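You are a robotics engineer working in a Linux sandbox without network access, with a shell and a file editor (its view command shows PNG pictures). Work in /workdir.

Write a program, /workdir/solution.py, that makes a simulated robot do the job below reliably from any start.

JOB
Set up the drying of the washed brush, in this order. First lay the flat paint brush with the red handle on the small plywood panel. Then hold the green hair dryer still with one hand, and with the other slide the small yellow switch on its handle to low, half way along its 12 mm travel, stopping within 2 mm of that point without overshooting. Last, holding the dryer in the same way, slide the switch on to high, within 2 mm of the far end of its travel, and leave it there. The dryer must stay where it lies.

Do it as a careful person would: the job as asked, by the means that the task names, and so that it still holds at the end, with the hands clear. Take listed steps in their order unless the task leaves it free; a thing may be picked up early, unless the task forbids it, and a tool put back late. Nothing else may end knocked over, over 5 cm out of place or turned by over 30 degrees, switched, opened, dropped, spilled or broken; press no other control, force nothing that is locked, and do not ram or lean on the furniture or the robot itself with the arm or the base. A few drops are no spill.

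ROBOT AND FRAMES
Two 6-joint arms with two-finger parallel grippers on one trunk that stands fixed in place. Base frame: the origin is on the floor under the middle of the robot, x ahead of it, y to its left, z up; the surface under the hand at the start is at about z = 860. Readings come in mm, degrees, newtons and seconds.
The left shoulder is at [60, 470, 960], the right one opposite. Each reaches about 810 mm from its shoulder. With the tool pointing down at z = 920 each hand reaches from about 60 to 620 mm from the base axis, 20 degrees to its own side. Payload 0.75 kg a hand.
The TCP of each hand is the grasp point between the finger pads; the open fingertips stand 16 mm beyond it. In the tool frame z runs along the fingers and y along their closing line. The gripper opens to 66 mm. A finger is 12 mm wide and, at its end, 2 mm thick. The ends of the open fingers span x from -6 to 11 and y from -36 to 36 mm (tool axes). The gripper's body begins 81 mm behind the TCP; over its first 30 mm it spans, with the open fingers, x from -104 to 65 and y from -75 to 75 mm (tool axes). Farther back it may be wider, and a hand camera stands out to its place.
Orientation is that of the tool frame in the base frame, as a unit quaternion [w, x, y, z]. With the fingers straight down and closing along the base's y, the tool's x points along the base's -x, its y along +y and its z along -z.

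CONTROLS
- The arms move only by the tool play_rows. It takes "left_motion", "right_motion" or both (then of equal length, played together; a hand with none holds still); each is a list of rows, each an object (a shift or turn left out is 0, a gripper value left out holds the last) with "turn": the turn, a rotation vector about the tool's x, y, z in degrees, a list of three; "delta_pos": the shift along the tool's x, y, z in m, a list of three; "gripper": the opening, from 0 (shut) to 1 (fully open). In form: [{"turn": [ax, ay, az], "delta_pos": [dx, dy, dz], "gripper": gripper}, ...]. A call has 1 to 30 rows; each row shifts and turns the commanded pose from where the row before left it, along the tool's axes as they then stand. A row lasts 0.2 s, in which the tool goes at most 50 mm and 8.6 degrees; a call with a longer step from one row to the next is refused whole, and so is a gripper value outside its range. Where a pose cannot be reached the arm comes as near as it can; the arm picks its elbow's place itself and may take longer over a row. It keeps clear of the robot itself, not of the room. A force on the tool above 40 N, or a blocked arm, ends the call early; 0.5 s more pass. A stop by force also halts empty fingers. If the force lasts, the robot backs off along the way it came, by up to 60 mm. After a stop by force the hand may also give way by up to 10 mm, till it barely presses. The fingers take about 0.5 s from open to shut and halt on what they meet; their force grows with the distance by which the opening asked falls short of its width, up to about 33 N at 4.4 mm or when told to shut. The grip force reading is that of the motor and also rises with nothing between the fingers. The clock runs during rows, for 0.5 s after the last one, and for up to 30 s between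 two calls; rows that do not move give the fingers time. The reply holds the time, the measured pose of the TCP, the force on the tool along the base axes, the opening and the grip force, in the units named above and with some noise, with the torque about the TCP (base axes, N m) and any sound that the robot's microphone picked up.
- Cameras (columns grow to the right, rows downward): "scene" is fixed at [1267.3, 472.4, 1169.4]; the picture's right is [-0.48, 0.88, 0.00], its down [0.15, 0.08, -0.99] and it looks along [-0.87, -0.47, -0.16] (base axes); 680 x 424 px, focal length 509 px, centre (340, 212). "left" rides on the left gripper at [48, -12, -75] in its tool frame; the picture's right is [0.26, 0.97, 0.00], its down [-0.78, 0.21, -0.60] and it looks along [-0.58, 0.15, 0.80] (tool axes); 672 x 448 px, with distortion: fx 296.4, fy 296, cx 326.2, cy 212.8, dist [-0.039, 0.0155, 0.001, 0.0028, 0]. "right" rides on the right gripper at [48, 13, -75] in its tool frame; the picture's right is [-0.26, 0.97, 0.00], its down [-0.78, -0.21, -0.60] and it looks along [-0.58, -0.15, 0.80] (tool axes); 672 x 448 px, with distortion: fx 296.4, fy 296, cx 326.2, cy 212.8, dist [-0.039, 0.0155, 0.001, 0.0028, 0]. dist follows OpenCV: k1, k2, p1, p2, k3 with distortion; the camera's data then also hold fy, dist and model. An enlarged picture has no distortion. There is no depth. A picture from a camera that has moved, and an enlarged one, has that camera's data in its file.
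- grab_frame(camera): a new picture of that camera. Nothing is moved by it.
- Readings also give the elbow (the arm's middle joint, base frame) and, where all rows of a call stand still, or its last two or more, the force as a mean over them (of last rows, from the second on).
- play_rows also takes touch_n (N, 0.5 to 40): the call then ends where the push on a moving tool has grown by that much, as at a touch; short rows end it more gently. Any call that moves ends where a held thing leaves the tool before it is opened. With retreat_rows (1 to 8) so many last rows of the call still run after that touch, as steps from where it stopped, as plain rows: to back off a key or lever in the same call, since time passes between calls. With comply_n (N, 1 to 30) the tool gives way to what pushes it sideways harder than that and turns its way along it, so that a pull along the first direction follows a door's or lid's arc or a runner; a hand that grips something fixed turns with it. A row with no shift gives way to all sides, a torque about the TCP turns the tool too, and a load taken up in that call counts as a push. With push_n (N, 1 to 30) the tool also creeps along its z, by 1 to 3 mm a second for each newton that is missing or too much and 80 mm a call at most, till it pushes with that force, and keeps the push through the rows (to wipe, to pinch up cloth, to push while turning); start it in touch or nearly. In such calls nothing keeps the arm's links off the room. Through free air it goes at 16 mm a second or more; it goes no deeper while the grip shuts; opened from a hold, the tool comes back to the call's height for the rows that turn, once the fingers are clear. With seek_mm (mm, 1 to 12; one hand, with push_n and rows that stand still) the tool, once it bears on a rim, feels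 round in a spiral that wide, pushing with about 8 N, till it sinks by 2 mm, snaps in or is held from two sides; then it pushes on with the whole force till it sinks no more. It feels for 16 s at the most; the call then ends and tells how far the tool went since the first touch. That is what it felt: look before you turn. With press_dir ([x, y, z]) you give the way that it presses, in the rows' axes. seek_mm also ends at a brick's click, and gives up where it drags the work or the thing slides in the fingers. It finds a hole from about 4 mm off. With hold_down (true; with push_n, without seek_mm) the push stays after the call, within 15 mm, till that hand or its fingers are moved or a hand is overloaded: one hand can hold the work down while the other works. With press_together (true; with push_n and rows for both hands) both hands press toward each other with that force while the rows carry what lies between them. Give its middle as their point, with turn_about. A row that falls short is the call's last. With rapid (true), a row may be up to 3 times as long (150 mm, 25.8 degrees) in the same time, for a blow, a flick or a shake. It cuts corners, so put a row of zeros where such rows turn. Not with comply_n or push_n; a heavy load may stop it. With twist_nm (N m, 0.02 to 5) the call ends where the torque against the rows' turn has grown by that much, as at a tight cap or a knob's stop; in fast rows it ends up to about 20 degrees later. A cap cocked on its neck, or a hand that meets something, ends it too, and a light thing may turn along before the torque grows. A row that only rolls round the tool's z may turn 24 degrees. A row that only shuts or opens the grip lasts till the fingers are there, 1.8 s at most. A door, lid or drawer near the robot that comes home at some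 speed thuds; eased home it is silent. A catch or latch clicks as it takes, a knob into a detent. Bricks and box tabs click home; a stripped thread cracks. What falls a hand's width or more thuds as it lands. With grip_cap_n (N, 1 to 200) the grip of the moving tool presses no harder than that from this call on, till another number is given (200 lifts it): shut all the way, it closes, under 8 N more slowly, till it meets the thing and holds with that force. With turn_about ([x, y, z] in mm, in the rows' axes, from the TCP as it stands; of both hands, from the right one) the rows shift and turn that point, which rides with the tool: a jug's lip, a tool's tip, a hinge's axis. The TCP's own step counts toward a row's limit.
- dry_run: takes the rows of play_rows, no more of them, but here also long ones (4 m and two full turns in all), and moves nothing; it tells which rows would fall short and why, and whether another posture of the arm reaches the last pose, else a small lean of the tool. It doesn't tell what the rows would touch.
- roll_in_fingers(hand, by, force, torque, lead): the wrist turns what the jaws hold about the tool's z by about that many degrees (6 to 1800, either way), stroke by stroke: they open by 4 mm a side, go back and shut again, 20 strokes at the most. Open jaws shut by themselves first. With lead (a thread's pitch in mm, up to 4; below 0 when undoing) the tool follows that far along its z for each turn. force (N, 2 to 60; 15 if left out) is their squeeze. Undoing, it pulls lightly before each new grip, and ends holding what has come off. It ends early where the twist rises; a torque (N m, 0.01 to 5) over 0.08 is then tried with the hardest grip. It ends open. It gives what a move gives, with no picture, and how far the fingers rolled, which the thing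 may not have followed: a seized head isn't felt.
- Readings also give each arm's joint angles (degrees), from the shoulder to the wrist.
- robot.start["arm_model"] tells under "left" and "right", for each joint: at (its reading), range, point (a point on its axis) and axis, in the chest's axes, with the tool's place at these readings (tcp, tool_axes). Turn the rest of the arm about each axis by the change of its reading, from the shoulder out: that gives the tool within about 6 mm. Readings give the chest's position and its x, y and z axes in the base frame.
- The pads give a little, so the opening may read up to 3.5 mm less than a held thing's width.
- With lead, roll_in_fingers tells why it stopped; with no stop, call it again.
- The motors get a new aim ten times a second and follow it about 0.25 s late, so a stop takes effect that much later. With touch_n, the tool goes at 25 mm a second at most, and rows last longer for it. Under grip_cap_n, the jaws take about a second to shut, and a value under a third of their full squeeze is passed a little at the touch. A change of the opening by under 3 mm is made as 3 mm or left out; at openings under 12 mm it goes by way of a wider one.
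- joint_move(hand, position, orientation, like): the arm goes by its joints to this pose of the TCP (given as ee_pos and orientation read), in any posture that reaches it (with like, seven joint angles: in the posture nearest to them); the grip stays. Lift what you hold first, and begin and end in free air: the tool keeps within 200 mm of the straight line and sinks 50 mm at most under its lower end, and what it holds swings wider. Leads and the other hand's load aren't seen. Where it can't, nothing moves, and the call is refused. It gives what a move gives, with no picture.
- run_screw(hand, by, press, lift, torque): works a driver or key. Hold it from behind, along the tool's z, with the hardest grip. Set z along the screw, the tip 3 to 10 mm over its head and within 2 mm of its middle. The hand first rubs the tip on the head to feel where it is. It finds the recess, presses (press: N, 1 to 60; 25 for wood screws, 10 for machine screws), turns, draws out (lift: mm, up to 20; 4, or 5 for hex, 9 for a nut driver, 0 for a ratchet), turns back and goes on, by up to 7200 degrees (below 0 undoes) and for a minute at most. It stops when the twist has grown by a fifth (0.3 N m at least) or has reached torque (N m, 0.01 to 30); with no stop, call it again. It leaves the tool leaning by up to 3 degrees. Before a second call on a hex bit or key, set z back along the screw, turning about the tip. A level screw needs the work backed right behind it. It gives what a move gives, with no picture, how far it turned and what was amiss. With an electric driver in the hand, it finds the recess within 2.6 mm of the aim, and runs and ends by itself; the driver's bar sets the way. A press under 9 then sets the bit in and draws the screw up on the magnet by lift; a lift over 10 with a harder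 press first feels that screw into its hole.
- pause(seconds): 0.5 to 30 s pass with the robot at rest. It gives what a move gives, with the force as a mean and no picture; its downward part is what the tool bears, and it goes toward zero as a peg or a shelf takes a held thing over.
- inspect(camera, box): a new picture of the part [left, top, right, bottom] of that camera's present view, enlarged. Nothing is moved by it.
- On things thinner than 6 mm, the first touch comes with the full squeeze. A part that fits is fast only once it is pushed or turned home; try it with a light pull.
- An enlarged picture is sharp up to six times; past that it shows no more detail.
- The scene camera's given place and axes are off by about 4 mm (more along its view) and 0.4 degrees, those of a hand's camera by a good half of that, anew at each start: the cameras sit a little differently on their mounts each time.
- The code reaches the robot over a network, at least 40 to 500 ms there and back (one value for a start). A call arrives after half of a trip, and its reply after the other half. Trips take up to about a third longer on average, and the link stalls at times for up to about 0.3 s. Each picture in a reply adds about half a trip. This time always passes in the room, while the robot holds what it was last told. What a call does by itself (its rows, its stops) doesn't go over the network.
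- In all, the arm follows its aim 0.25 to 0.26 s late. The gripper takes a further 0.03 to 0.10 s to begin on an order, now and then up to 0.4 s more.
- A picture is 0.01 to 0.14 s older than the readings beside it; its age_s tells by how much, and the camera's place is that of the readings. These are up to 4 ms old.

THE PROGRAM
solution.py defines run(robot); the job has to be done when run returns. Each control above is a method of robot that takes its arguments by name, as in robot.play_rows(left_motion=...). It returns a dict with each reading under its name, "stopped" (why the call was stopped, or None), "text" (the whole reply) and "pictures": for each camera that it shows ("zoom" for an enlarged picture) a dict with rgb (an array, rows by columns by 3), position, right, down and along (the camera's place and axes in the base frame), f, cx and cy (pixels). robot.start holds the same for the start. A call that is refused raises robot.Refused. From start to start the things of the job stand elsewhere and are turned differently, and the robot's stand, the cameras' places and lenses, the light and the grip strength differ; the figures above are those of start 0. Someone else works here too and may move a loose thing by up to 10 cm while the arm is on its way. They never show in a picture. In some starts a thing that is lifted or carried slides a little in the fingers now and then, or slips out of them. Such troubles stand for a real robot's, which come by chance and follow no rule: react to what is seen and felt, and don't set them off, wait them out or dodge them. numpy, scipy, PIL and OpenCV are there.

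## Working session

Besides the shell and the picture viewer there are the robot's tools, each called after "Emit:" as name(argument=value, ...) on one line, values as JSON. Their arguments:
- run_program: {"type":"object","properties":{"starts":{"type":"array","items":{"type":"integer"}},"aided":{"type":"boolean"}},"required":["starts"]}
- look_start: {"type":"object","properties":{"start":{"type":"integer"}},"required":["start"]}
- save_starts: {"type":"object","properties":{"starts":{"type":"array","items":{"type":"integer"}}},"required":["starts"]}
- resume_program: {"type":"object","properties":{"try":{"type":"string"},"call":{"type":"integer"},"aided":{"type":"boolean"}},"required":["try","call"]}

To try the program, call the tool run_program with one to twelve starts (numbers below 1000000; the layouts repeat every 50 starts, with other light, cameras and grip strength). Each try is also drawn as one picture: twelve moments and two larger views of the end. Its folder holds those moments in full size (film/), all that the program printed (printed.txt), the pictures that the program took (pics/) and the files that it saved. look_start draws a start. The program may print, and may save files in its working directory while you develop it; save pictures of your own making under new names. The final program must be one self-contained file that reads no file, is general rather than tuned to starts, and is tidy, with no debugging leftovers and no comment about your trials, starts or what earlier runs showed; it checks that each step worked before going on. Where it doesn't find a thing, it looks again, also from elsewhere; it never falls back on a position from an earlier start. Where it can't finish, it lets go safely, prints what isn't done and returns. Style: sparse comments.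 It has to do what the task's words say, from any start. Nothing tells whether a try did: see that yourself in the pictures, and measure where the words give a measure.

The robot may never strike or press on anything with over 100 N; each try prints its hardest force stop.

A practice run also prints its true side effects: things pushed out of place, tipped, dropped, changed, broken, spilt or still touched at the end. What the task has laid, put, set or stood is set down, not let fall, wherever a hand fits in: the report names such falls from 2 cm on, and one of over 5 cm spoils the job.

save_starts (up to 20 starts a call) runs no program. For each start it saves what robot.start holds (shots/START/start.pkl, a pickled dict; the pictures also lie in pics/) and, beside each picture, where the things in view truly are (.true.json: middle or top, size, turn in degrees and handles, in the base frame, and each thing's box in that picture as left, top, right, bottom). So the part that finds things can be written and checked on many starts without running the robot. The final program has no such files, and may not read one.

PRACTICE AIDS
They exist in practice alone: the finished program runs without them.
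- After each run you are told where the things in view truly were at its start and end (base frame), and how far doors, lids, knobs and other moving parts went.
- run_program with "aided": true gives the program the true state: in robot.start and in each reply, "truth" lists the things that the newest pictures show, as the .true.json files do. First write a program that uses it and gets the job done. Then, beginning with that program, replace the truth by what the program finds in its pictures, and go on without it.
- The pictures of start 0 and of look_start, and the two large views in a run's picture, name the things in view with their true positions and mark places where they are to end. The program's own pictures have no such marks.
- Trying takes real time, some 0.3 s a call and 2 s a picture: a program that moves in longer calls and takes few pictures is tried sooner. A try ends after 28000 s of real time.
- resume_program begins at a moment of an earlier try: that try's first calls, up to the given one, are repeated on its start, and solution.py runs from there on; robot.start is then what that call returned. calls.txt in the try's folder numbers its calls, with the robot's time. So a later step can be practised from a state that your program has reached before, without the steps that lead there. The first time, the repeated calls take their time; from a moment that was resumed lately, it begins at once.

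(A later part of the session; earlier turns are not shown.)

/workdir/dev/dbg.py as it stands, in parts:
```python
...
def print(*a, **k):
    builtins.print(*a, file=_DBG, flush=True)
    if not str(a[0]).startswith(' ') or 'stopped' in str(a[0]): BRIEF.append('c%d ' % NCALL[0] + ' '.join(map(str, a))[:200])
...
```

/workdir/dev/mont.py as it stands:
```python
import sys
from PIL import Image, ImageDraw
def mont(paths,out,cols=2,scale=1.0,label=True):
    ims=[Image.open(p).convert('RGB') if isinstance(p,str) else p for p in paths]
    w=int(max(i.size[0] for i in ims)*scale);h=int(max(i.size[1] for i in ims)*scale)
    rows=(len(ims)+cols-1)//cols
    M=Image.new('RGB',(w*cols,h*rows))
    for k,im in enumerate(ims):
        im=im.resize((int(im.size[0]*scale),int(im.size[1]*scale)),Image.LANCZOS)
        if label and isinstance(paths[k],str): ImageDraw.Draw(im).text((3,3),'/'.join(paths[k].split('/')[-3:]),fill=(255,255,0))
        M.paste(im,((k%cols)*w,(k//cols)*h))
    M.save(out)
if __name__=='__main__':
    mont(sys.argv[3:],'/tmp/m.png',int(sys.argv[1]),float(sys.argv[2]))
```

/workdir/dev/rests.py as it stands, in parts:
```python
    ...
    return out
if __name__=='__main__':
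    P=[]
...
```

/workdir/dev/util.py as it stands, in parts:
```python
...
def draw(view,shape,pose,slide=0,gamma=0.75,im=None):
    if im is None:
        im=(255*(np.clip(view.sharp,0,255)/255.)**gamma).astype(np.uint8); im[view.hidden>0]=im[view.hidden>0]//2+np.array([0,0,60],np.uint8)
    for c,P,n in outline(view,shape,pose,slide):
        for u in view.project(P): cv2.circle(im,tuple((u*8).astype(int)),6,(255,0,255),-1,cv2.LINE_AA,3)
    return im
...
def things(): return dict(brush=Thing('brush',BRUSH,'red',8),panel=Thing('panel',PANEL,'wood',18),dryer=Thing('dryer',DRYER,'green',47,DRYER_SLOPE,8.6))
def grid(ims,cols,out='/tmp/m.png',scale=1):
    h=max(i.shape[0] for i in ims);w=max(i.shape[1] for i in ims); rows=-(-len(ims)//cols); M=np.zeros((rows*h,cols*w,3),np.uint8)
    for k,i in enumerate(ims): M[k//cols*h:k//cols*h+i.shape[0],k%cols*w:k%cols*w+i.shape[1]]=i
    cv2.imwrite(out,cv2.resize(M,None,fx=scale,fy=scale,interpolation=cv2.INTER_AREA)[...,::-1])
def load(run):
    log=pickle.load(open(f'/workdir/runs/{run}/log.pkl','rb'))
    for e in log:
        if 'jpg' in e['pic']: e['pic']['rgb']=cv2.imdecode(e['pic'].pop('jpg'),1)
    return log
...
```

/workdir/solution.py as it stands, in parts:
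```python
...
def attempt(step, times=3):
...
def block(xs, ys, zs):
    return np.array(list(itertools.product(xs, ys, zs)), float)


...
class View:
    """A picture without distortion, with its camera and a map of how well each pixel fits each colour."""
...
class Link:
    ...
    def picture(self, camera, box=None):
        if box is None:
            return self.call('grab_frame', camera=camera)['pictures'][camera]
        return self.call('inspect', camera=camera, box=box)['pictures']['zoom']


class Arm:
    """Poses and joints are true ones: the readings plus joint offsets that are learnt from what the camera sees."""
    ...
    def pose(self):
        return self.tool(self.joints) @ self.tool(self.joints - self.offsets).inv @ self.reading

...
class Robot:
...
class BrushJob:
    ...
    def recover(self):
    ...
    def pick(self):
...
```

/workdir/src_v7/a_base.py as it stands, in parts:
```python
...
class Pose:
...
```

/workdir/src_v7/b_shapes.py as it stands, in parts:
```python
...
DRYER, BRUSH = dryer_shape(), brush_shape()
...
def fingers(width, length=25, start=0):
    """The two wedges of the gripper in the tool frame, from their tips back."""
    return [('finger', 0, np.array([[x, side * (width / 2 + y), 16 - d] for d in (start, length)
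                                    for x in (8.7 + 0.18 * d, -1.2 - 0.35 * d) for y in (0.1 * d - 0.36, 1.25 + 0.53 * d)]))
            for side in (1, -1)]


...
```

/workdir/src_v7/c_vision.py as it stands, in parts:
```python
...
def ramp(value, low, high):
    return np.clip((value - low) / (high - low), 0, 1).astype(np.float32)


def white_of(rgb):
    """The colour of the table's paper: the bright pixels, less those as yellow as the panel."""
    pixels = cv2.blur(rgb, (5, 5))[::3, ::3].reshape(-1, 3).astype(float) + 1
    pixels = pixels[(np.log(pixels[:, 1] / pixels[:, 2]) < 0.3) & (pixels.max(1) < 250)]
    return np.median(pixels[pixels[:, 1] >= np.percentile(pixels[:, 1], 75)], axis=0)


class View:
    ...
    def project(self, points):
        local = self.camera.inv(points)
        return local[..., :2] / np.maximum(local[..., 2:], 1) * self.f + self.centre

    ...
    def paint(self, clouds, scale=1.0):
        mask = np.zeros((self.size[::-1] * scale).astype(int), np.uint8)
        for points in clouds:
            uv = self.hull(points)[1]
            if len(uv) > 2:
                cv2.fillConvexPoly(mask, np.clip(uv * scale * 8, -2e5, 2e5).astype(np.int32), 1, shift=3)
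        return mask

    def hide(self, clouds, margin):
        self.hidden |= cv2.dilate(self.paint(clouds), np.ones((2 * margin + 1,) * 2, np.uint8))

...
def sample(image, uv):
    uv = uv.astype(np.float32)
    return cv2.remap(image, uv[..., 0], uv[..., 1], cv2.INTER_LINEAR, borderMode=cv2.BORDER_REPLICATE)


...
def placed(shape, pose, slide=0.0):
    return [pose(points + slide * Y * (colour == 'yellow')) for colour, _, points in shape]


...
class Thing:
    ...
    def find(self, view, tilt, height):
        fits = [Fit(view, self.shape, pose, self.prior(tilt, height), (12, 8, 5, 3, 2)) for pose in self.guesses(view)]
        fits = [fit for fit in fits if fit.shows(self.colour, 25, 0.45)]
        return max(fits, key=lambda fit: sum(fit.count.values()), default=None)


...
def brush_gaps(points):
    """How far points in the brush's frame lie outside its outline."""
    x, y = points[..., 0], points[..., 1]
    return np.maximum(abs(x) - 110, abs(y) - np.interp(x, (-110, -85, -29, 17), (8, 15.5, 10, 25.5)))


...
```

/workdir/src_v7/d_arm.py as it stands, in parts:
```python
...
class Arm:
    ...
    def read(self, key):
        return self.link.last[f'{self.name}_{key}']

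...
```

View /tmp/m1.png

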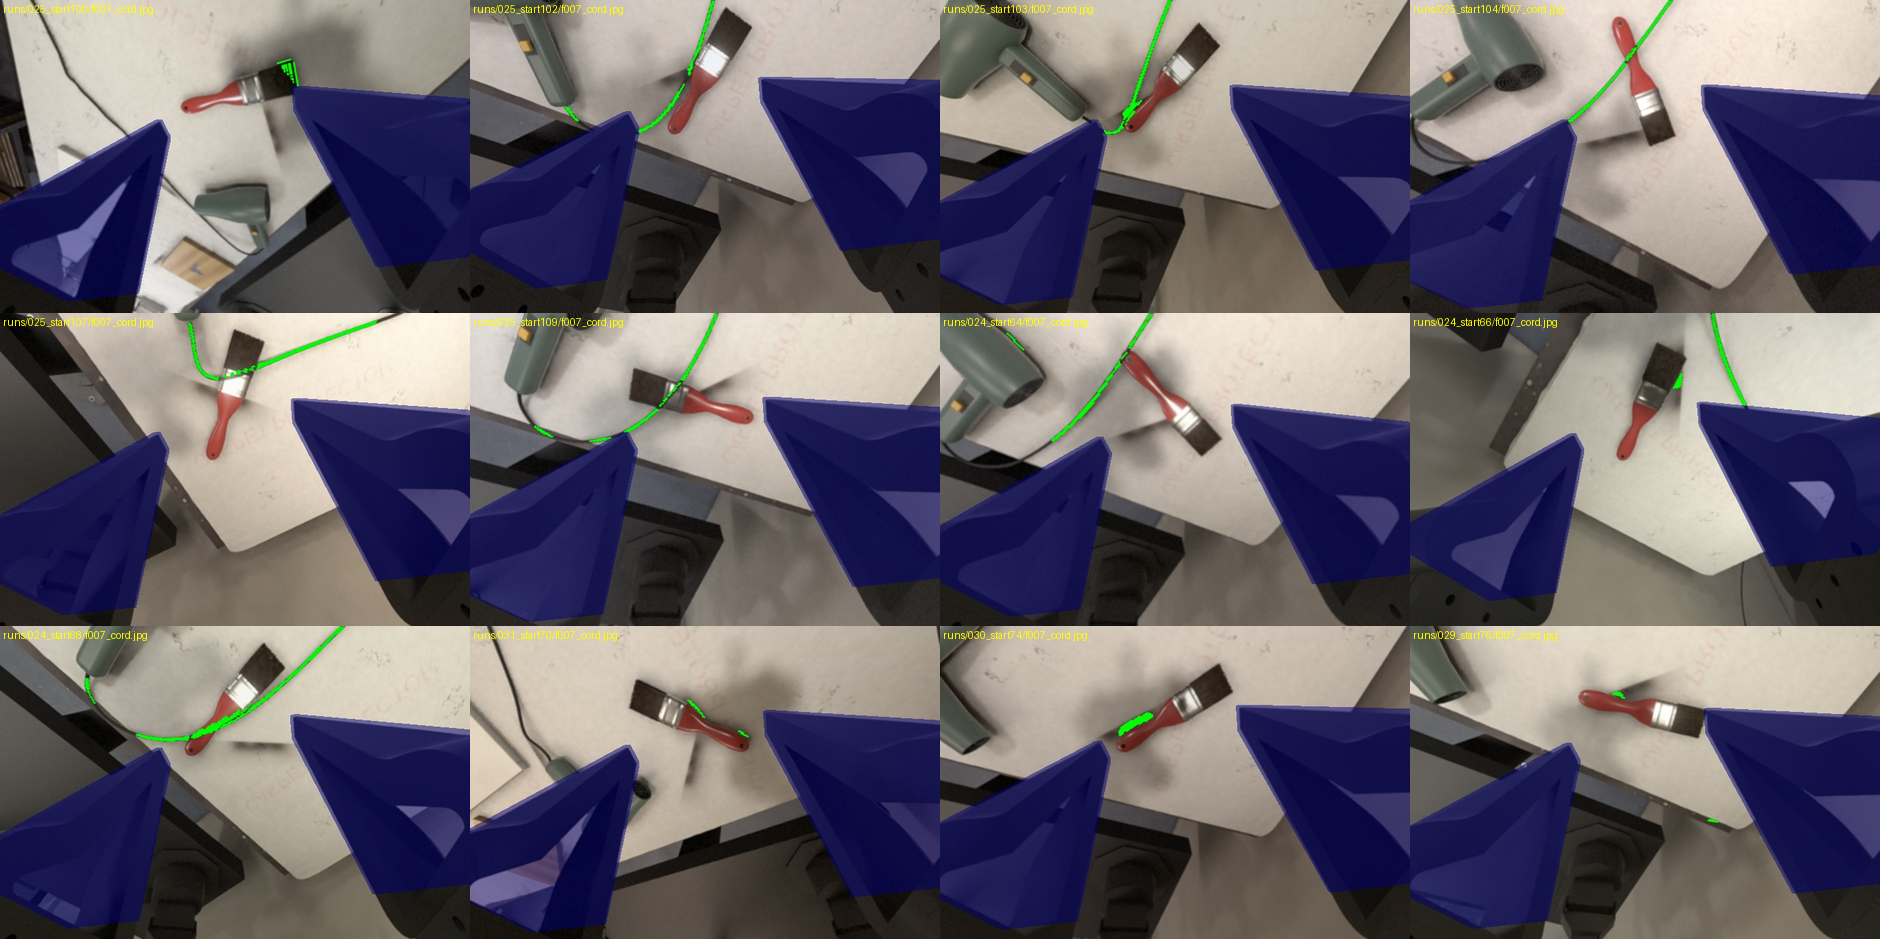

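```bash
cd /workdir; python3 dev/mont.py 4 0.7 runs/032_start31/pics/017_right.png runs/032_start33/pics/017_right.png runs/032_start34/pics/021_right.png runs/032_start35/pics/017_right.png runs/032_start36/pics/018_right.png runs/032_start37/pics/019_right.png $(ls runs/032_start38/pics/*.png | sed -n 14p) runs/032_start39/pics/019_right.png; cat dev/replay.py dev/util.py /tmp/r3.py; cat runs/032_start30/pics/019_right.json
```

```text
exec(open('/workdir/dev/util.py').read())
import re,glob,os
def seqs(run):
    txt=open(f'/workdir/runs/{run}/dbg.txt').read()
    lens={}
    for m in re.finditer(r'learn .*? (left|right) .* lens \[(.*?)\]',txt): lens[m[1]]=np.array(m[2].split(),float)
    log=load(run); out=[]; white={}
    for e in log:
        if e['cam'] in lens and not e['zoom'] and e['cam'] not in white: white[e['cam']]=white_of(e['pic']['rgb'])
    cur=None
    for e in log:
        if not e['zoom']: cur=None; continue
        if cur is None: cur=[]; out.append(cur)
        h=e['cam']; tool=toolpose(e); v=View(e['pic'],white[h]); L=tool.inv@v.camera
        v.camera=tool@Pose(lens[h],L.R); w=e['state'][h+'_gripper_width']
        v.hide(placed(fingers(w,62),tool),int(1+v.f/100))
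        cur.append((v,w,e['truth']['hair dryer switch']['now'],true_poses(e['truth'])['dryer'],tool))
    return out
def first(v,t):
    fits=[Fit([v],DRYER,t.shifted(d),near(t,15,3),(12,8,4,2,1)) for d in [0*X,8*X,-8*X,8*Y,-8*Y]]
    return max(fits,key=lambda f:f.count.get('yellow',0)+f.count.get('plate',0))
def watch0(v,seen,slide,reach=4,deg=1,mm=4,shape=DRYER):
    fit = Fit([v], shape, seen, near(seen, mm, deg), (reach, reach / 2), slide)
    fits = [Fit([v], shape, fit.pose, near(seen, mm, deg), (2, 1, 0.5), s) for s in (fit.slide,)]
    return max(fits, key=lambda fit: fit.count.get('yellow', 0) + fit.count.get('plate', 0))
import sys,pickle,json,time
for f in ('a_base','b_shapes','c_vision'): exec(open(f'/workdir/src/{f}.py').read())
np.set_printoptions(precision=2,suppress=True,linewidth=200)
def quat2R(q): return Rotation.from_quat([q[1], q[2], q[3], q[0]]).as_matrix()
def draw(view,shape,pose,slide=0,gamma=0.75,im=None):
    if im is None:
        im=(255*(np.clip(view.sharp,0,255)/255.)**gamma).astype(np.uint8); im[view.hidden>0]=im[view.hidden>0]//2+np.array([0,0,60],np.uint8)
    for c,P,n in outline(view,shape,pose,slide):
        for u in view.project(P): cv2.circle(im,tuple((u*8).astype(int)),6,(255,0,255),-1,cv2.LINE_AA,3)
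    return im
def true_poses(T):
    out={}
    if 'paint brush' in T: b=T['paint brush']; out['brush']=Pose(b['centre'],rot(Z,b['yaw']))
    if 'plywood painting panel' in T: b=T['plywood painting panel']; out['panel']=Pose(np.add(b['centre'],[0,0,9]),rot(Z,b['yaw']))
    if 'hair dryer' in T:
        b=T['hair dryer']; rock=0 if b['tilt']<=8 else math.sqrt(b['tilt']**2-7.8**2)
        R=rot(Z,b['yaw'])@rot(X,7.7)@rot(Y,-rock); out['dryer']=Pose(np.array(b['centre'])+R@[41.6,-13,16],R)
    return out
def things(): return dict(brush=Thing('brush',BRUSH,'red',8),panel=Thing('panel',PANEL,'wood',18),dryer=Thing('dryer',DRYER,'green',47,DRYER_SLOPE,8.6))
def grid(ims,cols,out='/tmp/m.png',scale=1):
    h=max(i.shape[0] for i in ims);w=max(i.shape[1] for i in ims); rows=-(-len(ims)//cols); M=np.zeros((rows*h,cols*w,3),np.uint8)
    for k,i in enumerate(ims): M[k//cols*h:k//cols*h+i.shape[0],k%cols*w:k%cols*w+i.shape[1]]=i
    cv2.imwrite(out,cv2.resize(M,None,fx=scale,fy=scale,interpolation=cv2.INTER_AREA)[...,::-1])
def load(run):
    log=pickle.load(open(f'/workdir/runs/{run}/log.pkl','rb'))
    for e in log:
        if 'jpg' in e['pic']: e['pic']['rgb']=cv2.imdecode(e['pic'].pop('jpg'),1)
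    return log
def toolpose(e,h=None):
    h=h or e['cam']; return Pose(e['state'][h+'_ee_pos'],quat2R(e['state'][h+'_orientation']))
import sys,json,types
sys.path.insert(0,'/workdir')
from solution import *
from PIL import Image
d='/workdir/runs/028_start25/pics/'
def pic(n):
    p=json.load(open(d+n+'.json')); p['rgb']=np.array(Image.open(d+n+'.png').convert('RGB')); return p
white=white_of(pic('000_right')['rgb'])
lensR=np.column_stack([[-0.26,0.97,0],[-0.78,-0.21,-0.6],[-0.58,-0.15,0.8]]); lens=Pose([46,12,-73],Rotation.from_matrix(lensR).as_matrix())
def view(n,w):
    v=View(pic(n+'_zoom'),white); v.hide(placed(fingers(w,62),v.camera@lens.inv),int(3+v.f/100)); return v
t=Pose([537,-125,906],rot(Z,104)@rot(X,7.7))
v=view('168',43)
f=max([Fit(v,DRYER,t.shifted(s),near(t,15,3),(12,8,4,2,1),5) for s in [0*X,8*X,-8*X,8*Y,-8*Y]],key=lambda f:f.count.get('yellow',0)+f.count.get('plate',0))
job=SwitchJob(types.SimpleNamespace(dryer=None)); job.seen,job.slide=f.pose,f.slide
for n,w in (('168',43),('172',25),('175',22),('178',43)):
    job.width=w; job.slider=types.SimpleNamespace(see=lambda *_: view(n,w))
    try: job.watch(4); print(n,round(job.slide,2),f.pose.inv(job.seen.p).round(1))
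    except Failed as e: print(n,e)
{"position": [467.4, -353.8, 1249.5], "right": [0.4337, -0.8981, 0.0721], "down": [-0.8351, -0.3706, 0.4065], "along": [-0.3383, -0.2365, -0.9108], "f": 296.4, "cx": 326.2, "cy": 212.8, "fy": 296.0, "dist": [-0.039, 0.0155, 0.001, 0.0028, 0], "model": "radial", "age_s": 0.043}
```

View /tmp/m.png

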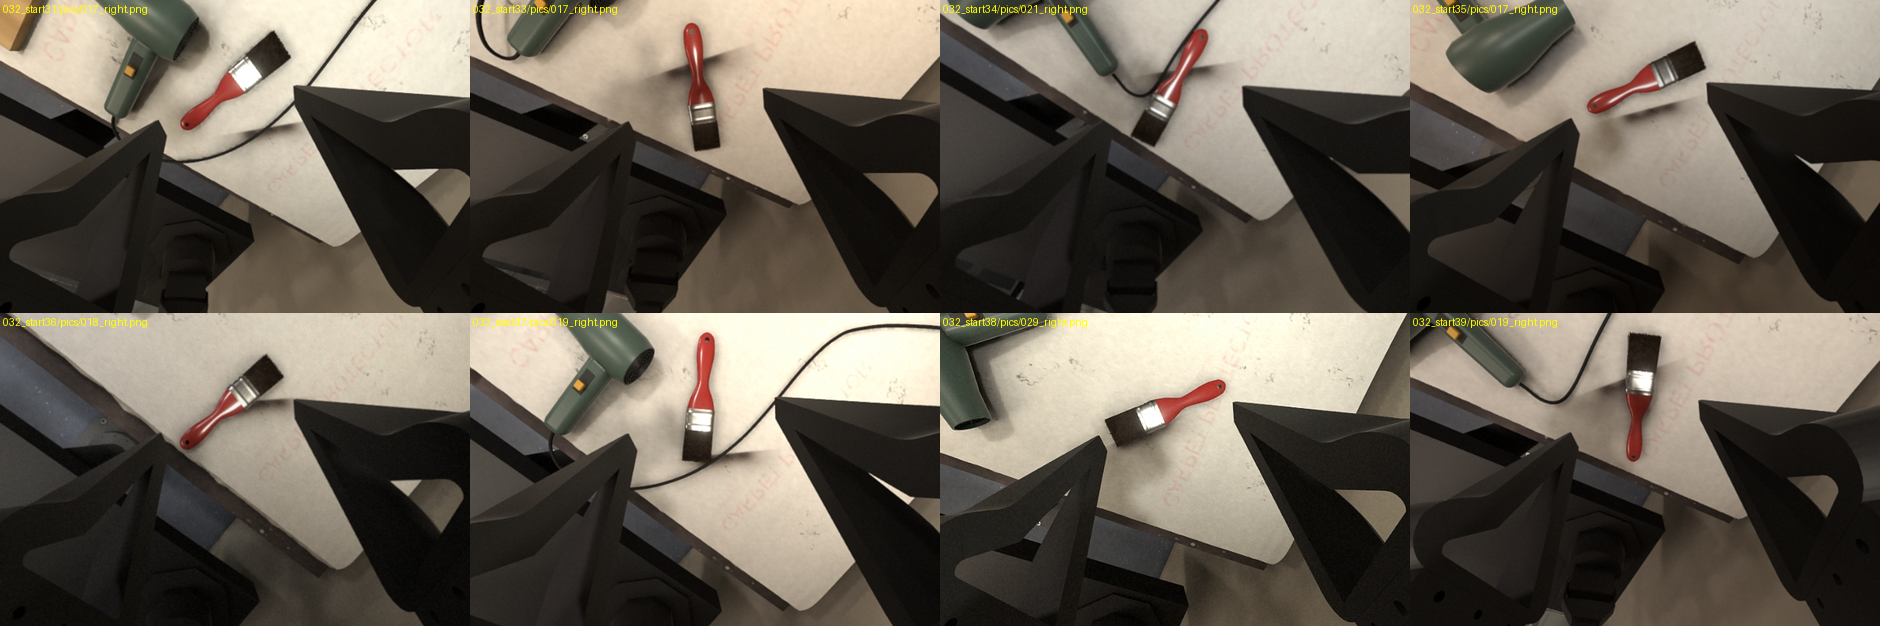

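```bash
cd /workdir; cat build.sh; cat > dev/e4.py <<'E'


# ---------------------------------------------------------------- experiment
def snap(robot, tag, arm=None):
    view = View(robot.link.picture('scene'), robot.white)
    box = view.box(robot.brush.pose(block((-170, 170), (-170, 170), (0, 150))), 0)
    cv2.imwrite('s_%s.jpg' % tag, robot.link.picture('scene', box)['rgb'][..., ::-1])
    if arm: cv2.imwrite('s_%s_hand.jpg' % tag, robot.link.picture(arm.name)['rgb'][..., ::-1])
N = [0]
_take = BrushJob.take
def take(self, arm, end, seen):
    N[0] += 1
    snap(self.robot, '%d_a_down' % N[0], arm)
    _take(self, arm, end, seen)
    snap(self.robot, '%d_b_shut' % N[0], arm)
BrushJob.take = take
_follow = Arm.follow
def follow(self, poses):
    snap(ROBOT[0], '%d_c_lifted' % N[0], self)
    _follow(self, poses)
    snap(ROBOT[0], '%d_d_tipped' % N[0], self)
Arm.follow = follow
ROBOT = []
def run(robot):
    robot = Robot(robot); ROBOT.append(robot)
    brush = BrushJob(robot)
    attempt(robot.look_round)
    for _ in range(4):
        try:
            brush.pick()
            snap(robot, '%d_e_out' % N[0], robot.right)
            break
        except Failed as e:
            print('Brush:', e); brush.recover()
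E
./build.sh dev/e4.py; ls -la solution.py
```

```text
#!/bin/bash
# usage: build.sh main.py [nodbg]
cd /workdir
cat src/a_base.py src/b_shapes.py src/c_vision.py src/d_arm.py src/e_room.py src/f_brush.py $(ls src/g_*.py 2>/dev/null) $1 > solution.py
[ -z "$2" ] && cat dev/dbg.py >> solution.py
python3 -m py_compile solution.py && wc -l solution.py
1548 solution.py
-rw-r--r-- 1 agent agent 74922 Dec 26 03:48 solution.py
```

Emit:
run_program(starts=[30,32,38], aided=true)

```text
start 30: the program ran to its end; ended at 56 s after 46 calls; force stops 0; side effects: flat brush is still touched; picture: runs/033_start30/film.png
truly, at the start (base frame, mm): paint brush middle [440.0, -395.0, 868.0], turned -113.0 degrees; plywood painting panel middle [458.0, 185.0, 869.0], turned 99.0 degrees; hair dryer middle [420.0, -136.0, 888.0], turned -27.0 degrees; hair dryer switch middle [447.0, -168.0, 914.0], slid to -0.0 (shut 0.0, open 12.0); hair dryer impeller middle [498.0, -103.0, 906.0], turned to -0.1 degrees (shut 0.0, open 360.0)
truly, at the end (base frame, mm): paint brush middle [433.0, -399.0, 898.0], turned -113.0 degrees; plywood painting panel middle [458.0, 185.0, 869.0], turned 99.0 degrees; hair dryer middle [421.0, -136.0, 891.0], turned -26.0 degrees; hair dryer switch middle [450.0, -166.0, 917.0], slid to -0.0 (shut 0.0, open 12.0); hair dryer impeller middle [499.0, -100.0, 906.0], turned to -0.1 degrees (shut 0.0, open 360.0)
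truly, parts that move: hair dryer switch slides from 0 (shut) to 12 (open) mm: -0 at the start, -0 to -0 on the way, -0 at the end; hair dryer impeller turns from 0 (shut) to 360 (open) degrees: -0.1 at the start, -0.1 to -0.1 on the way, -0.1 at the end
right handle

start 32: the program ran to its end; ended at 68 s after 51 calls; force stops 0; side effects: hair dryer tipped; dryer cord was pushed out of place; flat brush is still touched; dryer cord is still touched; picture: runs/033_start32/film.png
truly, at the start (base frame, mm): paint brush middle [480.0, -203.0, 868.0], turned -25.0 degrees; plywood painting panel middle [517.0, 354.0, 869.0], turned 76.0 degrees; hair dryer middle [479.0, -20.0, 891.0], turned -90.0 degrees
truly, at the end (base frame, mm): paint brush middle [351.0, -148.0, 1023.0], turned -39.0 degrees; plywood painting panel middle [517.0, 354.0, 869.0], turned 76.0 degrees; hair dryer middle [454.0, -31.0, 939.0], turned -84.0 degrees; hair dryer switch middle [462.0, -69.0, 970.0], slid to 0.0 (shut 0.0, open 12.0); black spray can middle [685.0, 550.0, 943.0], turned -80.0 degrees
truly, parts that move: hair dryer switch slides from 0 (shut) to 12 (open) mm: -0 at the start, -0 to -0 on the way, 0 at the end
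right handle | tip 72

start 38: the program ran to its end; ended at 101 s after 58 calls; force stops 0; side effects: flat brush is still touched; picture: runs/033_start38/film.png
truly, at the start (base frame, mm): paint brush middle [560.0, -386.0, 868.0], turned 136.0 degrees; plywood painting panel middle [472.0, 314.0, 869.0], turned 78.0 degrees; hair dryer middle [527.0, -103.0, 891.0], turned 46.0 degrees; hair dryer switch middle [567.0, -83.0, 911.0], slid to -0.0 (shut 0.0, open 12.0); hair dryer impeller middle [518.0, -17.0, 900.0], turned to -1.6 degrees (shut 0.0, open 360.0)
truly, at the end (base frame, mm): paint brush middle [556.0, -389.0, 890.0], turned 136.0 degrees; plywood painting panel middle [472.0, 314.0, 869.0], turned 78.0 degrees; hair dryer middle [527.0, -103.0, 891.0], turned 46.0 degrees; hair dryer switch middle [567.0, -83.0, 911.0], slid to -0.0 (shut 0.0, open 12.0); hair dryer impeller middle [518.0, -17.0, 900.0], turned to -1.6 degrees (shut 0.0, open 360.0); spray can cap middle [685.0, 500.0, 1034.0], turned -80.0 degrees; black spray can middle [685.0, 500.0, 943.0], turned -80.0 degrees
truly, parts that move: hair dryer switch slides from 0 (shut) to 12 (open) mm: -0 at the start, -0 to -0 on the way, -0 at the end; hair dryer impeller turns from 0 (shut) to 360 (open) degrees: -1.6 at the start, -1.6 to -1.6 on the way, -1.6 at the end
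right ferrule
```

```bash
cd /workdir; cat runs/033_start30/dbg.txt | tail -22; tail -22 runs/033_start38/dbg.txt; python3 dev/mont.py 4 0.7 runs/033_start30/f*_cord.jpg runs/033_start30/s_1_{a_down_hand,b_shut_hand,e_out}.jpg runs/033_start32/f*_cord.jpg runs/033_start32/s_1_{a_down_hand,c_lifted,d_tipped}.jpg runs/033_start38/f*_cord.jpg runs/033_start38/s_1_{a_down_hand,b_shut_hand,e_out}.jpg
```

```text
 go c8-9 0.0s left [ -61.6   18.7   72.1    2.    44.3 -152.9] miss [ -0.2  -3.7 -11.2] w 66.0
  f004 c10 find dryer [ 443.9 -176.6  914.2] -28.9 up [10.8  8.7] err [-3.3 -8.9  5.8  0.1 -2.2 -0.5] {'yellow': (26, 1.0), 'plate': (50, 0.89), 'green': (189, 0.98)}
 learn c10-10 0.0s True left dryer L [ 0.  -0.  -0.1 -2.9  0.1 -1.3] R [0. 0. 0. 0. 0. 0.] up [9.5 7.8] err [-6.5 -7.1 -0.7 -0.1 -0.5  0.4] lens [ 44.4 -12.3 -69.6] True
 go c10-11 0.0s left [   0.   -16.5   99.8   -0.    96.7 -153.8] miss [-3.  -2.9  4.5] w 66.0
 go c11-12 0.0s right [ 48.5  12.3  67.2  -1.5  85.5 125.7] miss [ 2.1  3.  -0.6] w 66.0
  f005 c13 find dryer [ 449.8 -178.1  906.2] -28.1 up [10.3  6. ] err [  2.7 -10.4  -2.2  -2.1  -0.4  -0.1] {'yellow': (25, 1.0), 'plate': (55, 0.96), 'green': (151, 1.0)}
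 learn c13-13 0.0s True right dryer L [ 0.8 -0.2  0.1 -2.9  0.1 -1.1] R [-0.1 -0.4  0.   1.2 -0.8 -0.6] up [9.6 7.8] err [ 1.6 -0.9 -0.6 -0.2 -0.6  0.8] lens [ 44.3  11.3 -70.1] True
  f006 c14 find brush [ 432.6 -394.4  867.9] -112.7 up [-0.3 -0.4] err [-7.4  0.6 -0.1  0.4  0.2  0.3] {'red': (75, 0.93), 'bristle': (37, 0.95)}
 go c14-15 0.0s right [ 15.6  -0.4  69.2  -1.1  96.2 153.8] miss [-6.6 -1.8  8.2] w 66.0
  f007 c16 find brush [ 440.7 -389.   869. ] -112.8 up [-0.2 -0.5] err [0.7 6.  1.  0.4 0.4 0.2] {'red': (120, 0.95), 'bristle': (61, 1.0)}
  cord gap 3.1517857142857153 {'handle': np.float64(8.0), 'ferrule': np.float64(68.0)}
 go c16-17 0.0s right [ 26.3  28.   68.9 -11.3  96.9 -41. ] miss [-0.6 -0.2 -1.3] w 66.0
 settle c17-17 0.0s right miss [-0.6 -0.2 -1.3 -0.5  0.2  0.4] lag [0.5 0.2 1.2]
  f008 c18 fit brush [ 442.3 -390.7  870.7] -113.1 up [ 0.2 -0.6] err [ 2.3  4.3  2.7  0.1  0.6 -0.1] {'red': (133, 0.94)}
 settle c18-21 0.0s right miss [ 1.2  0.1  1.5  0.1 -0.   0. ] lag [-0.2  4.8  4.3]
  f009 c22 fit brush [ 443.  -390.1  872.2] -112.9 up [ 1.5 -0.6] err [ 3.   4.9  4.2 -1.1  1.1  0. ] {'red': (114, 0.93)}
 jaws c22-23 0.0s right (np.float64(42.3),) w 42.1 F 0.0
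 settle c23-24 0.0s right miss [ 0.   1.6 -0.9 -1.3  0.8  0.3] lag [0.2 2.5 4.2]
 lower c24-34 0.0s right True tip [ 474.9 -318.8  864.9] F [15.7, 9.0, 12.3]
 jaws c38-39 0.0s right (0,) w 30.2 F 27.9
 take c35-42 0.2s (None, 'right handle in hand [-77.5   1.3  -5.1]', 'true', array([34.4, 76.6, -3.8]))
 lift c16-43 0.9s (False, np.float64(42.3))
 go c15-16 0.0s left [ -52.1   28.7   57.6    1.7   48.7 -152.3] miss [-0.6 -3.2 -6.5] w 65.9
  f009 c17 find dryer [557.  -88.9 907.1] 45.9 up [0.8 8.3] err [-9.7 -5.4  1.9  1.  -0.1 -0.1] {'yellow': (26, 1.0), 'plate': (43, 0.83), 'green': (178, 0.99)}
 learn c17-17 0.0s True left dryer L [ 0.  -0.1  0.  -1.3  1.1  0.1] R [0. 0. 0. 0. 0. 0.] up [1.1 8. ] err [-8.5 -5.9  2.   1.  -0.6 -0.3] lens [ 48.3 -14.2 -76.3] True
 go c17-18 0.0s left [   0.   -16.5   99.7    0.    96.8 -152.3] miss [-4.7 -1.1  2. ] w 65.9
 go c18-19 0.0s right [ 40.3  13.4  70.3  -1.1  66.3 152.2] miss [3.4 4.3 0.6] w 65.9
  f010 c20 find dryer [563.3 -78.8 906.8] 44.7 up [2.3 9.8] err [-3.4  4.7  1.7  3.1 -0.1 -1.2] {'yellow': (29, 1.0), 'plate': (53, 0.87), 'green': (143, 0.88)}
 learn c20-20 0.0s True right dryer L [ 0.4 -0.   0.  -1.2  1.1  0.5] R [ 0.4 -0.2  0.1 -1.4  0.8 -0.8] up [1.5 8. ] err [-3.8 -2.   1.9  1.3 -0.8 -0.2] lens [ 48.8  13.5 -74.2] True
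  f011 c21 find brush [ 571.6 -389.9  872. ] 136.1 up [0.5 0.5] err [11.6 -3.9  4.   0.   0.7  0.1] {'red': (76, 0.96), 'bristle': (38, 1.0)}
 go c21-22 0.0s right [ 12.8  -1.2  77.   -2.   74.3 154. ] miss [-6.3 -3.   7. ] w 65.9
  f012 c23 find brush [ 558.1 -388.7  871. ] 136.0 up [ 0.8 -0.3] err [-1.9 -2.7  3.   0.8  0.4 -0. ] {'red': (118, 0.98), 'bristle': (42, 0.68)}
  cord gap 148.0 {'handle': np.float64(320.0), 'ferrule': np.float64(208.0)}
 go c23-25 0.1s right [  24.4   16.7   88.1  -24.2   67.5 -103.7] miss [-0.4  0.1 -4. ] w 65.9
 settle c25-26 0.0s right miss [-0.3 -0.2  0.  -0.8  0.1 -0.1] lag [0.9 0.1 4. ]
  f013 c27 fit brush [ 559.6 -391.2  869.9] 135.5 up [ 0.3 -0.6] err [-0.4 -5.2  1.9  0.6 -0.2 -0.5] {'red': (86, 1.0), 'bristle': (40, 0.66)}
 settle c27-30 0.0s right miss [ 0.4  0.6  1.6 -0.1  0.2 -0.3] lag [-0.4  2.1  2.2]
  f014 c31 fit brush [ 560.3 -391.   868.8] 135.6 up [ 0.  -1.2] err [ 0.3 -5.   0.8  0.8 -0.8 -0.4] {'red': (61, 1.0), 'bristle': (37, 0.62)}
 jaws c31-32 0.0s right (np.float64(66.0),) w 65.9 F 0.1
 settle c32-34 0.0s right miss [ 0.4  0.1  1.  -0.1 -0.1 -0.1] lag [-2.8  1.6 -0.7]
 lower c34-46 0.0s right True tip [ 533.9 -365.5  864.9] F [-2.4, 1.0, 15.8]
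 jaws c50-51 0.0s right (0,) w 50.0 F 32.8
 take c47-54 0.2s (None, 'right ferrule in hand [37.   0.8 -4. ]', 'true', array([-26.7,  21.3,  -3.2]))
 lift c23-55 1.0s (False, np.float64(66.0))
```

View /tmp/m.png

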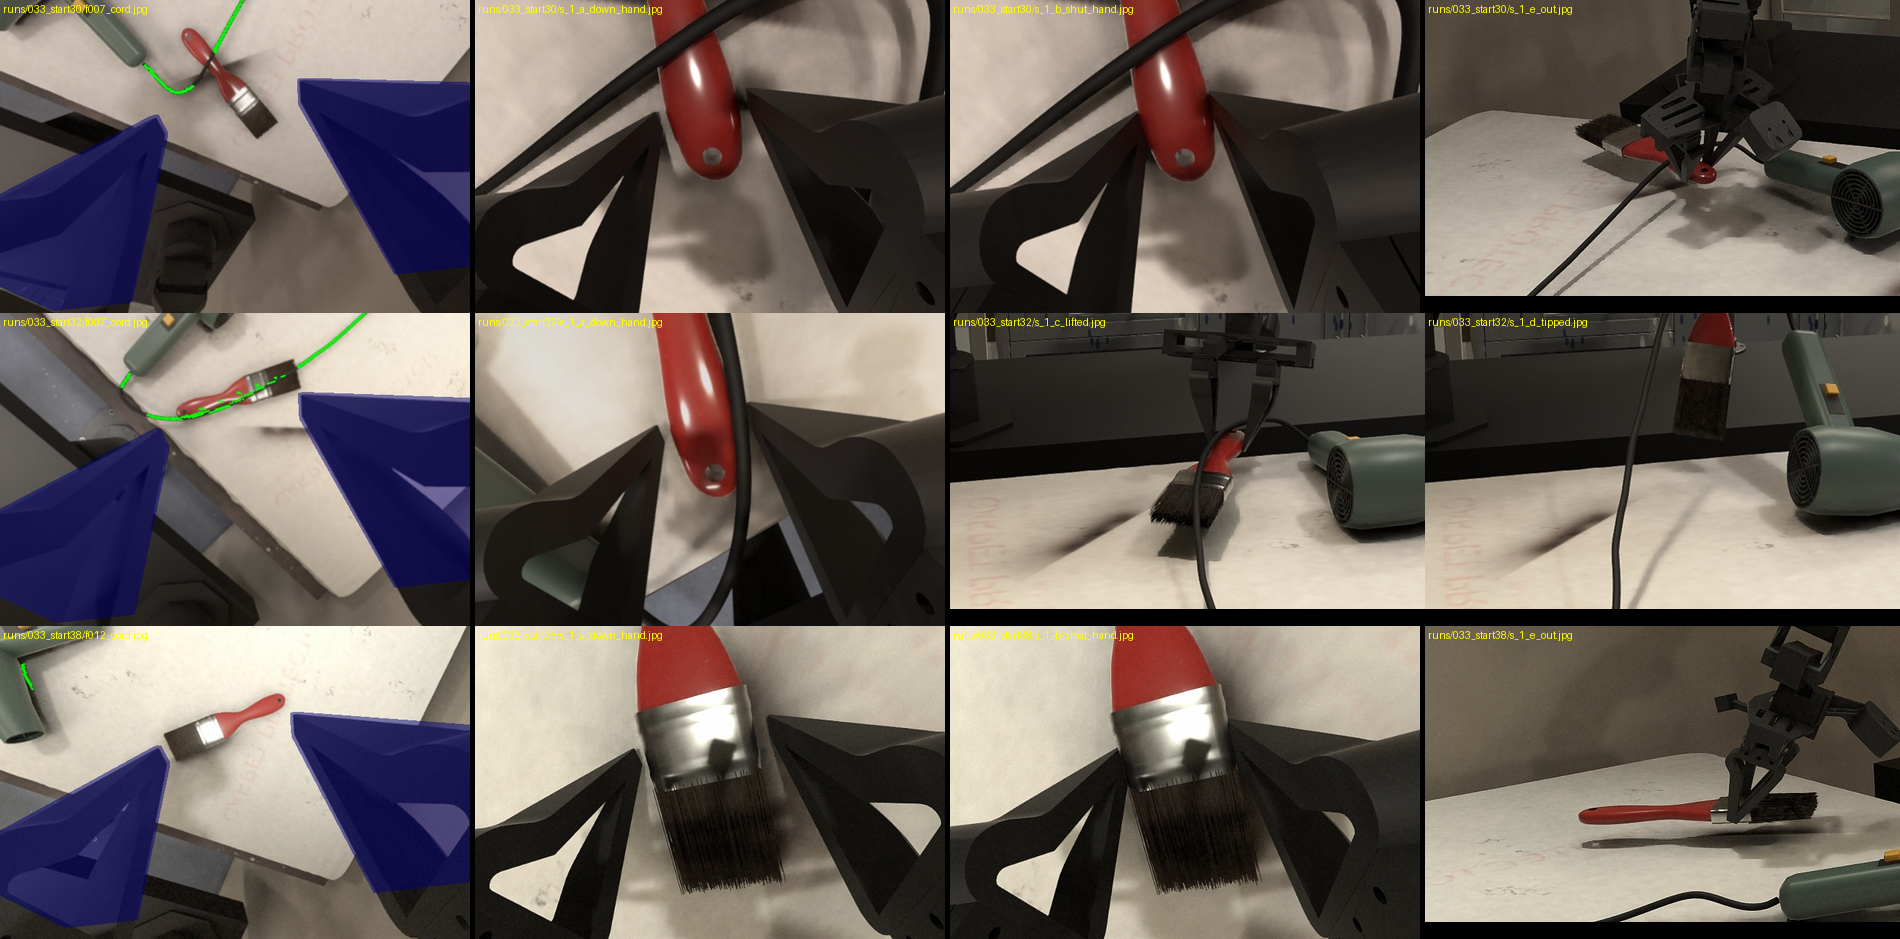

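```bash
cd /workdir; cat > dev/cordset.py <<'E'
exec(open('/workdir/dev/util.py').read())
import glob,re,os
from PIL import Image
def pic(p):
    d=json.load(open(p[:-4]+'.json')); d['rgb']=np.array(Image.open(p).convert('RGB')); return d
def lens(h):
    s=1 if h=='left' else -1
    R=np.column_stack([[0.26*s,0.97,0],[-0.78,0.21*s,-0.6],[-0.58,0.15*s,0.8]])
    return Pose([47,-12.5*s,-74],Rotation.from_matrix(R).as_matrix())
def mkview(p,white):
    h=p.split('_')[-1][:-4]; v=View(pic(p),white); v.hide(placed(fingers(66,62),v.camera@lens(h).inv),6); return v
if __name__=='__main__':
    out={}; done=set()
    for run in sorted(glob.glob('/workdir/runs/0[23]*'),reverse=True):
        s=int(run.split('start')[1])
        if s in done: continue
        ps=sorted(glob.glob(run+'/pics/*.png')); sc=[i for i,p in enumerate(ps) if 'scene' in p]
        if len(sc)<3: continue
        T=things(); wh=white_of(pic(ps[sc[0]])['rgb'])
        f=T['dryer'].find(View(pic(ps[sc[2]]),wh),1,6)
        p=ps[sc[2]+1]; h=p.split('_')[-1][:-4]
        if h not in('left','right'): continue
        white=white_of(pic(run+f'/pics/000_{h}.png')['rgb'])
        v=mkview(p,white); b=T['brush'].find(v,3,15)
        if not b or not f: print('skip',run); continue
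        done.add(s); out[run.split('/')[-1]]=dict(p=p,white=white,brush=(b.pose.p,b.pose.R),dryer=(f.pose.p,f.pose.R),next=ps[sc[2]+2:sc[2]+4])
    pickle.dump(out,open('/workdir/dev/cordset.pkl','wb')); print(len(out),sorted(done))
E
time python3 dev/cordset.py
```

```text
skip /workdir/runs/032_start39
skip /workdir/runs/031_start77
skip /workdir/runs/031_start73
skip /workdir/runs/030_start77
skip /workdir/runs/030_start73
skip /workdir/runs/029_start79
skip /workdir/runs/027_start105
skip /workdir/runs/026_start105
skip /workdir/runs/023_start52
81 [1, 2, 3, 4, 6, 7, 9, 11, 12, 13, 14, 15, 16, 17, 18, 19, 20, 21, 22, 23, 24, 25, 26, 27, 28, 29, 30, 31, 32, 33, 34, 35, 36, 37, 38, 50, 51, 53, 54, 55, 56, 57, 58, 59, 60, 61, 62, 63, 64, 65, 66, 67, 68, 69, 70, 71, 72, 74, 75, 76, 78, 100, 102, 103, 104, 106, 107, 108, 109, 110, 111, 112, 113, 114, 125, 128, 129, 155, 178, 205, 255]
real	1m1.191s
user	1m0.988s
sys	0m0.328s
```

```bash
cd /workdir; cat > dev/cord1.py <<'E'
exec(open('/workdir/dev/cordset.py').read().split("if __name__")[0])

BENDS = np.array(list(itertools.product(np.sinh(np.linspace(-2.5, 2.5, 21)) / 28, repeat=2)))

def find_cord(view, brush, dryer):
    """Points along the thin dark line near the brush, in the brush's frame; they run on where it doesn't show."""
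    x, y = np.meshgrid(np.arange(-300, 301.0), np.arange(-300, 301.0))
    uv = view.project(brush(np.dstack([x, y, 0 * x])))
    light = sample(view.sharp[..., 0], uv) + 4
    covered = (sample(view.hidden | view.paint(placed(DRYER, dryer)), uv) > 0) | ((uv < 0) | (uv > view.size)).any(2)
    light /= np.percentile(light[~covered], 80)
    light[covered] = 0.05

    def shows(places, ways):
        """Places and ways are complex numbers: near 1 on a thin dark line, 0 in the dark and far below 0 on bright ground."""
        mid, left, right = (sample(light, np.dstack([p.real, p.imag]) + 300) for p in (places + k * ways for k in (0, 6j, -6j)))
        return ramp(np.log(np.minimum(left, right) / mid), 0.3, 0.9) - 2 * ramp(mid, 0.3, 0.5)

    def follow(place, way):
        line, scores = [place], [0]
        for _ in range(70):
            ways = way * np.exp(1j * np.cumsum(np.repeat(BENDS, (6, 14), axis=1), axis=1))
            places = line[-1] + 4 * np.cumsum(ways, axis=1)
            seen = shows(places, ways)
            best = np.argmax(seen @ 0.93 ** np.arange(20) - 4 * abs(BENDS).sum(1))
            way = ways[best, 0]
            line.append(places[best, 0]); scores.append(seen[best, 0] - 0.05)
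        return line[:np.argmax(np.cumsum(scores)) + 1], max(np.cumsum(scores))

    places = (x + 1j * y)[::2, ::2][((light < 0.3) & ~covered & (brush_gaps(np.dstack([x, y])) < 150))[::2, ::2]]
    ways = np.exp(1j * np.radians(np.arange(0, 180, 10)))
    seeds = np.array([shows(places[:, None] + np.arange(-12, 13, 3) * way, way).mean(1) for way in ways])
    strength, cord = seeds.max(0), [1000j]
    for _ in range(6):
        k = strength.argmax()
        if strength[k] < 0.7: break
        (a, sa), (b, sb) = (follow(places[k], sign * ways[seeds[:, k].argmax()]) for sign in (1, -1))
        strength[abs(places[:, None] - np.array(a + b)).min(1) < 10] = 0
        if sa + sb > 12:
            cord += a[::-1] + b[1:]
    return np.c_[np.real(cord), np.imag(cord), np.zeros(len(cord))]

if __name__=='__main__':
    S=pickle.load(open('/workdir/dev/cordset.pkl','rb')); ims=[]
    want=[int(a) for a in sys.argv[1:]]
    for k,e in sorted(S.items(),key=lambda t:(int(t[0].split('start')[1])%50,t[0])):
        s=int(k.split('start')[1])
        if want and s%50 not in want: continue
        v=mkview(e['p'],e['white']); b=Pose(*e['brush']); t=time.time(); C=find_cord(v,b,Pose(*e['dryer']))
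        print(k,len(C),'gap %.1f'%brush_gaps(C).min(),'%.2fs'%(time.time()-t))
        im=draw(v,[],b)
        for u in v.project(b(C[1:])): cv2.circle(im,tuple(int(q) for q in u*8),8,(0,255,0),-1,cv2.LINE_AA,3)
        c=np.clip(v.project(b.p).astype(int)-[170,130],0,[672-340,448-260]); im=im[c[1]:c[1]+260,c[0]:c[0]+340].copy()
        cv2.putText(im,'%d %.0f'%(s,brush_gaps(C).min()),(3,14),0,0.5,(255,255,0),1); ims.append(im)
    for i in range(0,len(ims),30): grid(ims[i:i+30],6,'/tmp/c%d.png'%(i//30))
E
python3 dev/cord1.py 2 3 4 7 9 14 18 30 32 34 37 31
```

```text
022_start2 103 gap 2.0 0.13s
025_start102 103 gap 1.7 0.12s
022_start3 280 gap -0.1 0.17s
023_start53 217 gap 1.7 0.18s
025_start103 62 gap 2.8 0.10s
021_start4 287 gap -11.7 0.30s
024_start54 66 gap -11.1 0.10s
025_start104 66 gap -11.2 0.10s
022_start7 54 gap -24.6 0.11s
023_start57 153 gap -24.5 0.17s
025_start107 153 gap -24.6 0.17s
022_start9 58 gap -24.1 0.11s
024_start59 147 gap -25.5 0.17s
025_start109 59 gap -25.5 0.11s
022_start14 125 gap -2.8 0.10s
024_start64 126 gap -2.6 0.10s
026_start114 95 gap -2.4 0.10s
021_start18 209 gap -12.3 0.18s
024_start68 198 gap -12.4 0.19s
033_start30 119 gap -11.4 0.11s
032_start31 115 gap 45.1 0.19s
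033_start32 200 gap -25.4 0.18s
032_start34 64 gap 2.8 0.13s
032_start37 209 gap 1.8 0.18s
```

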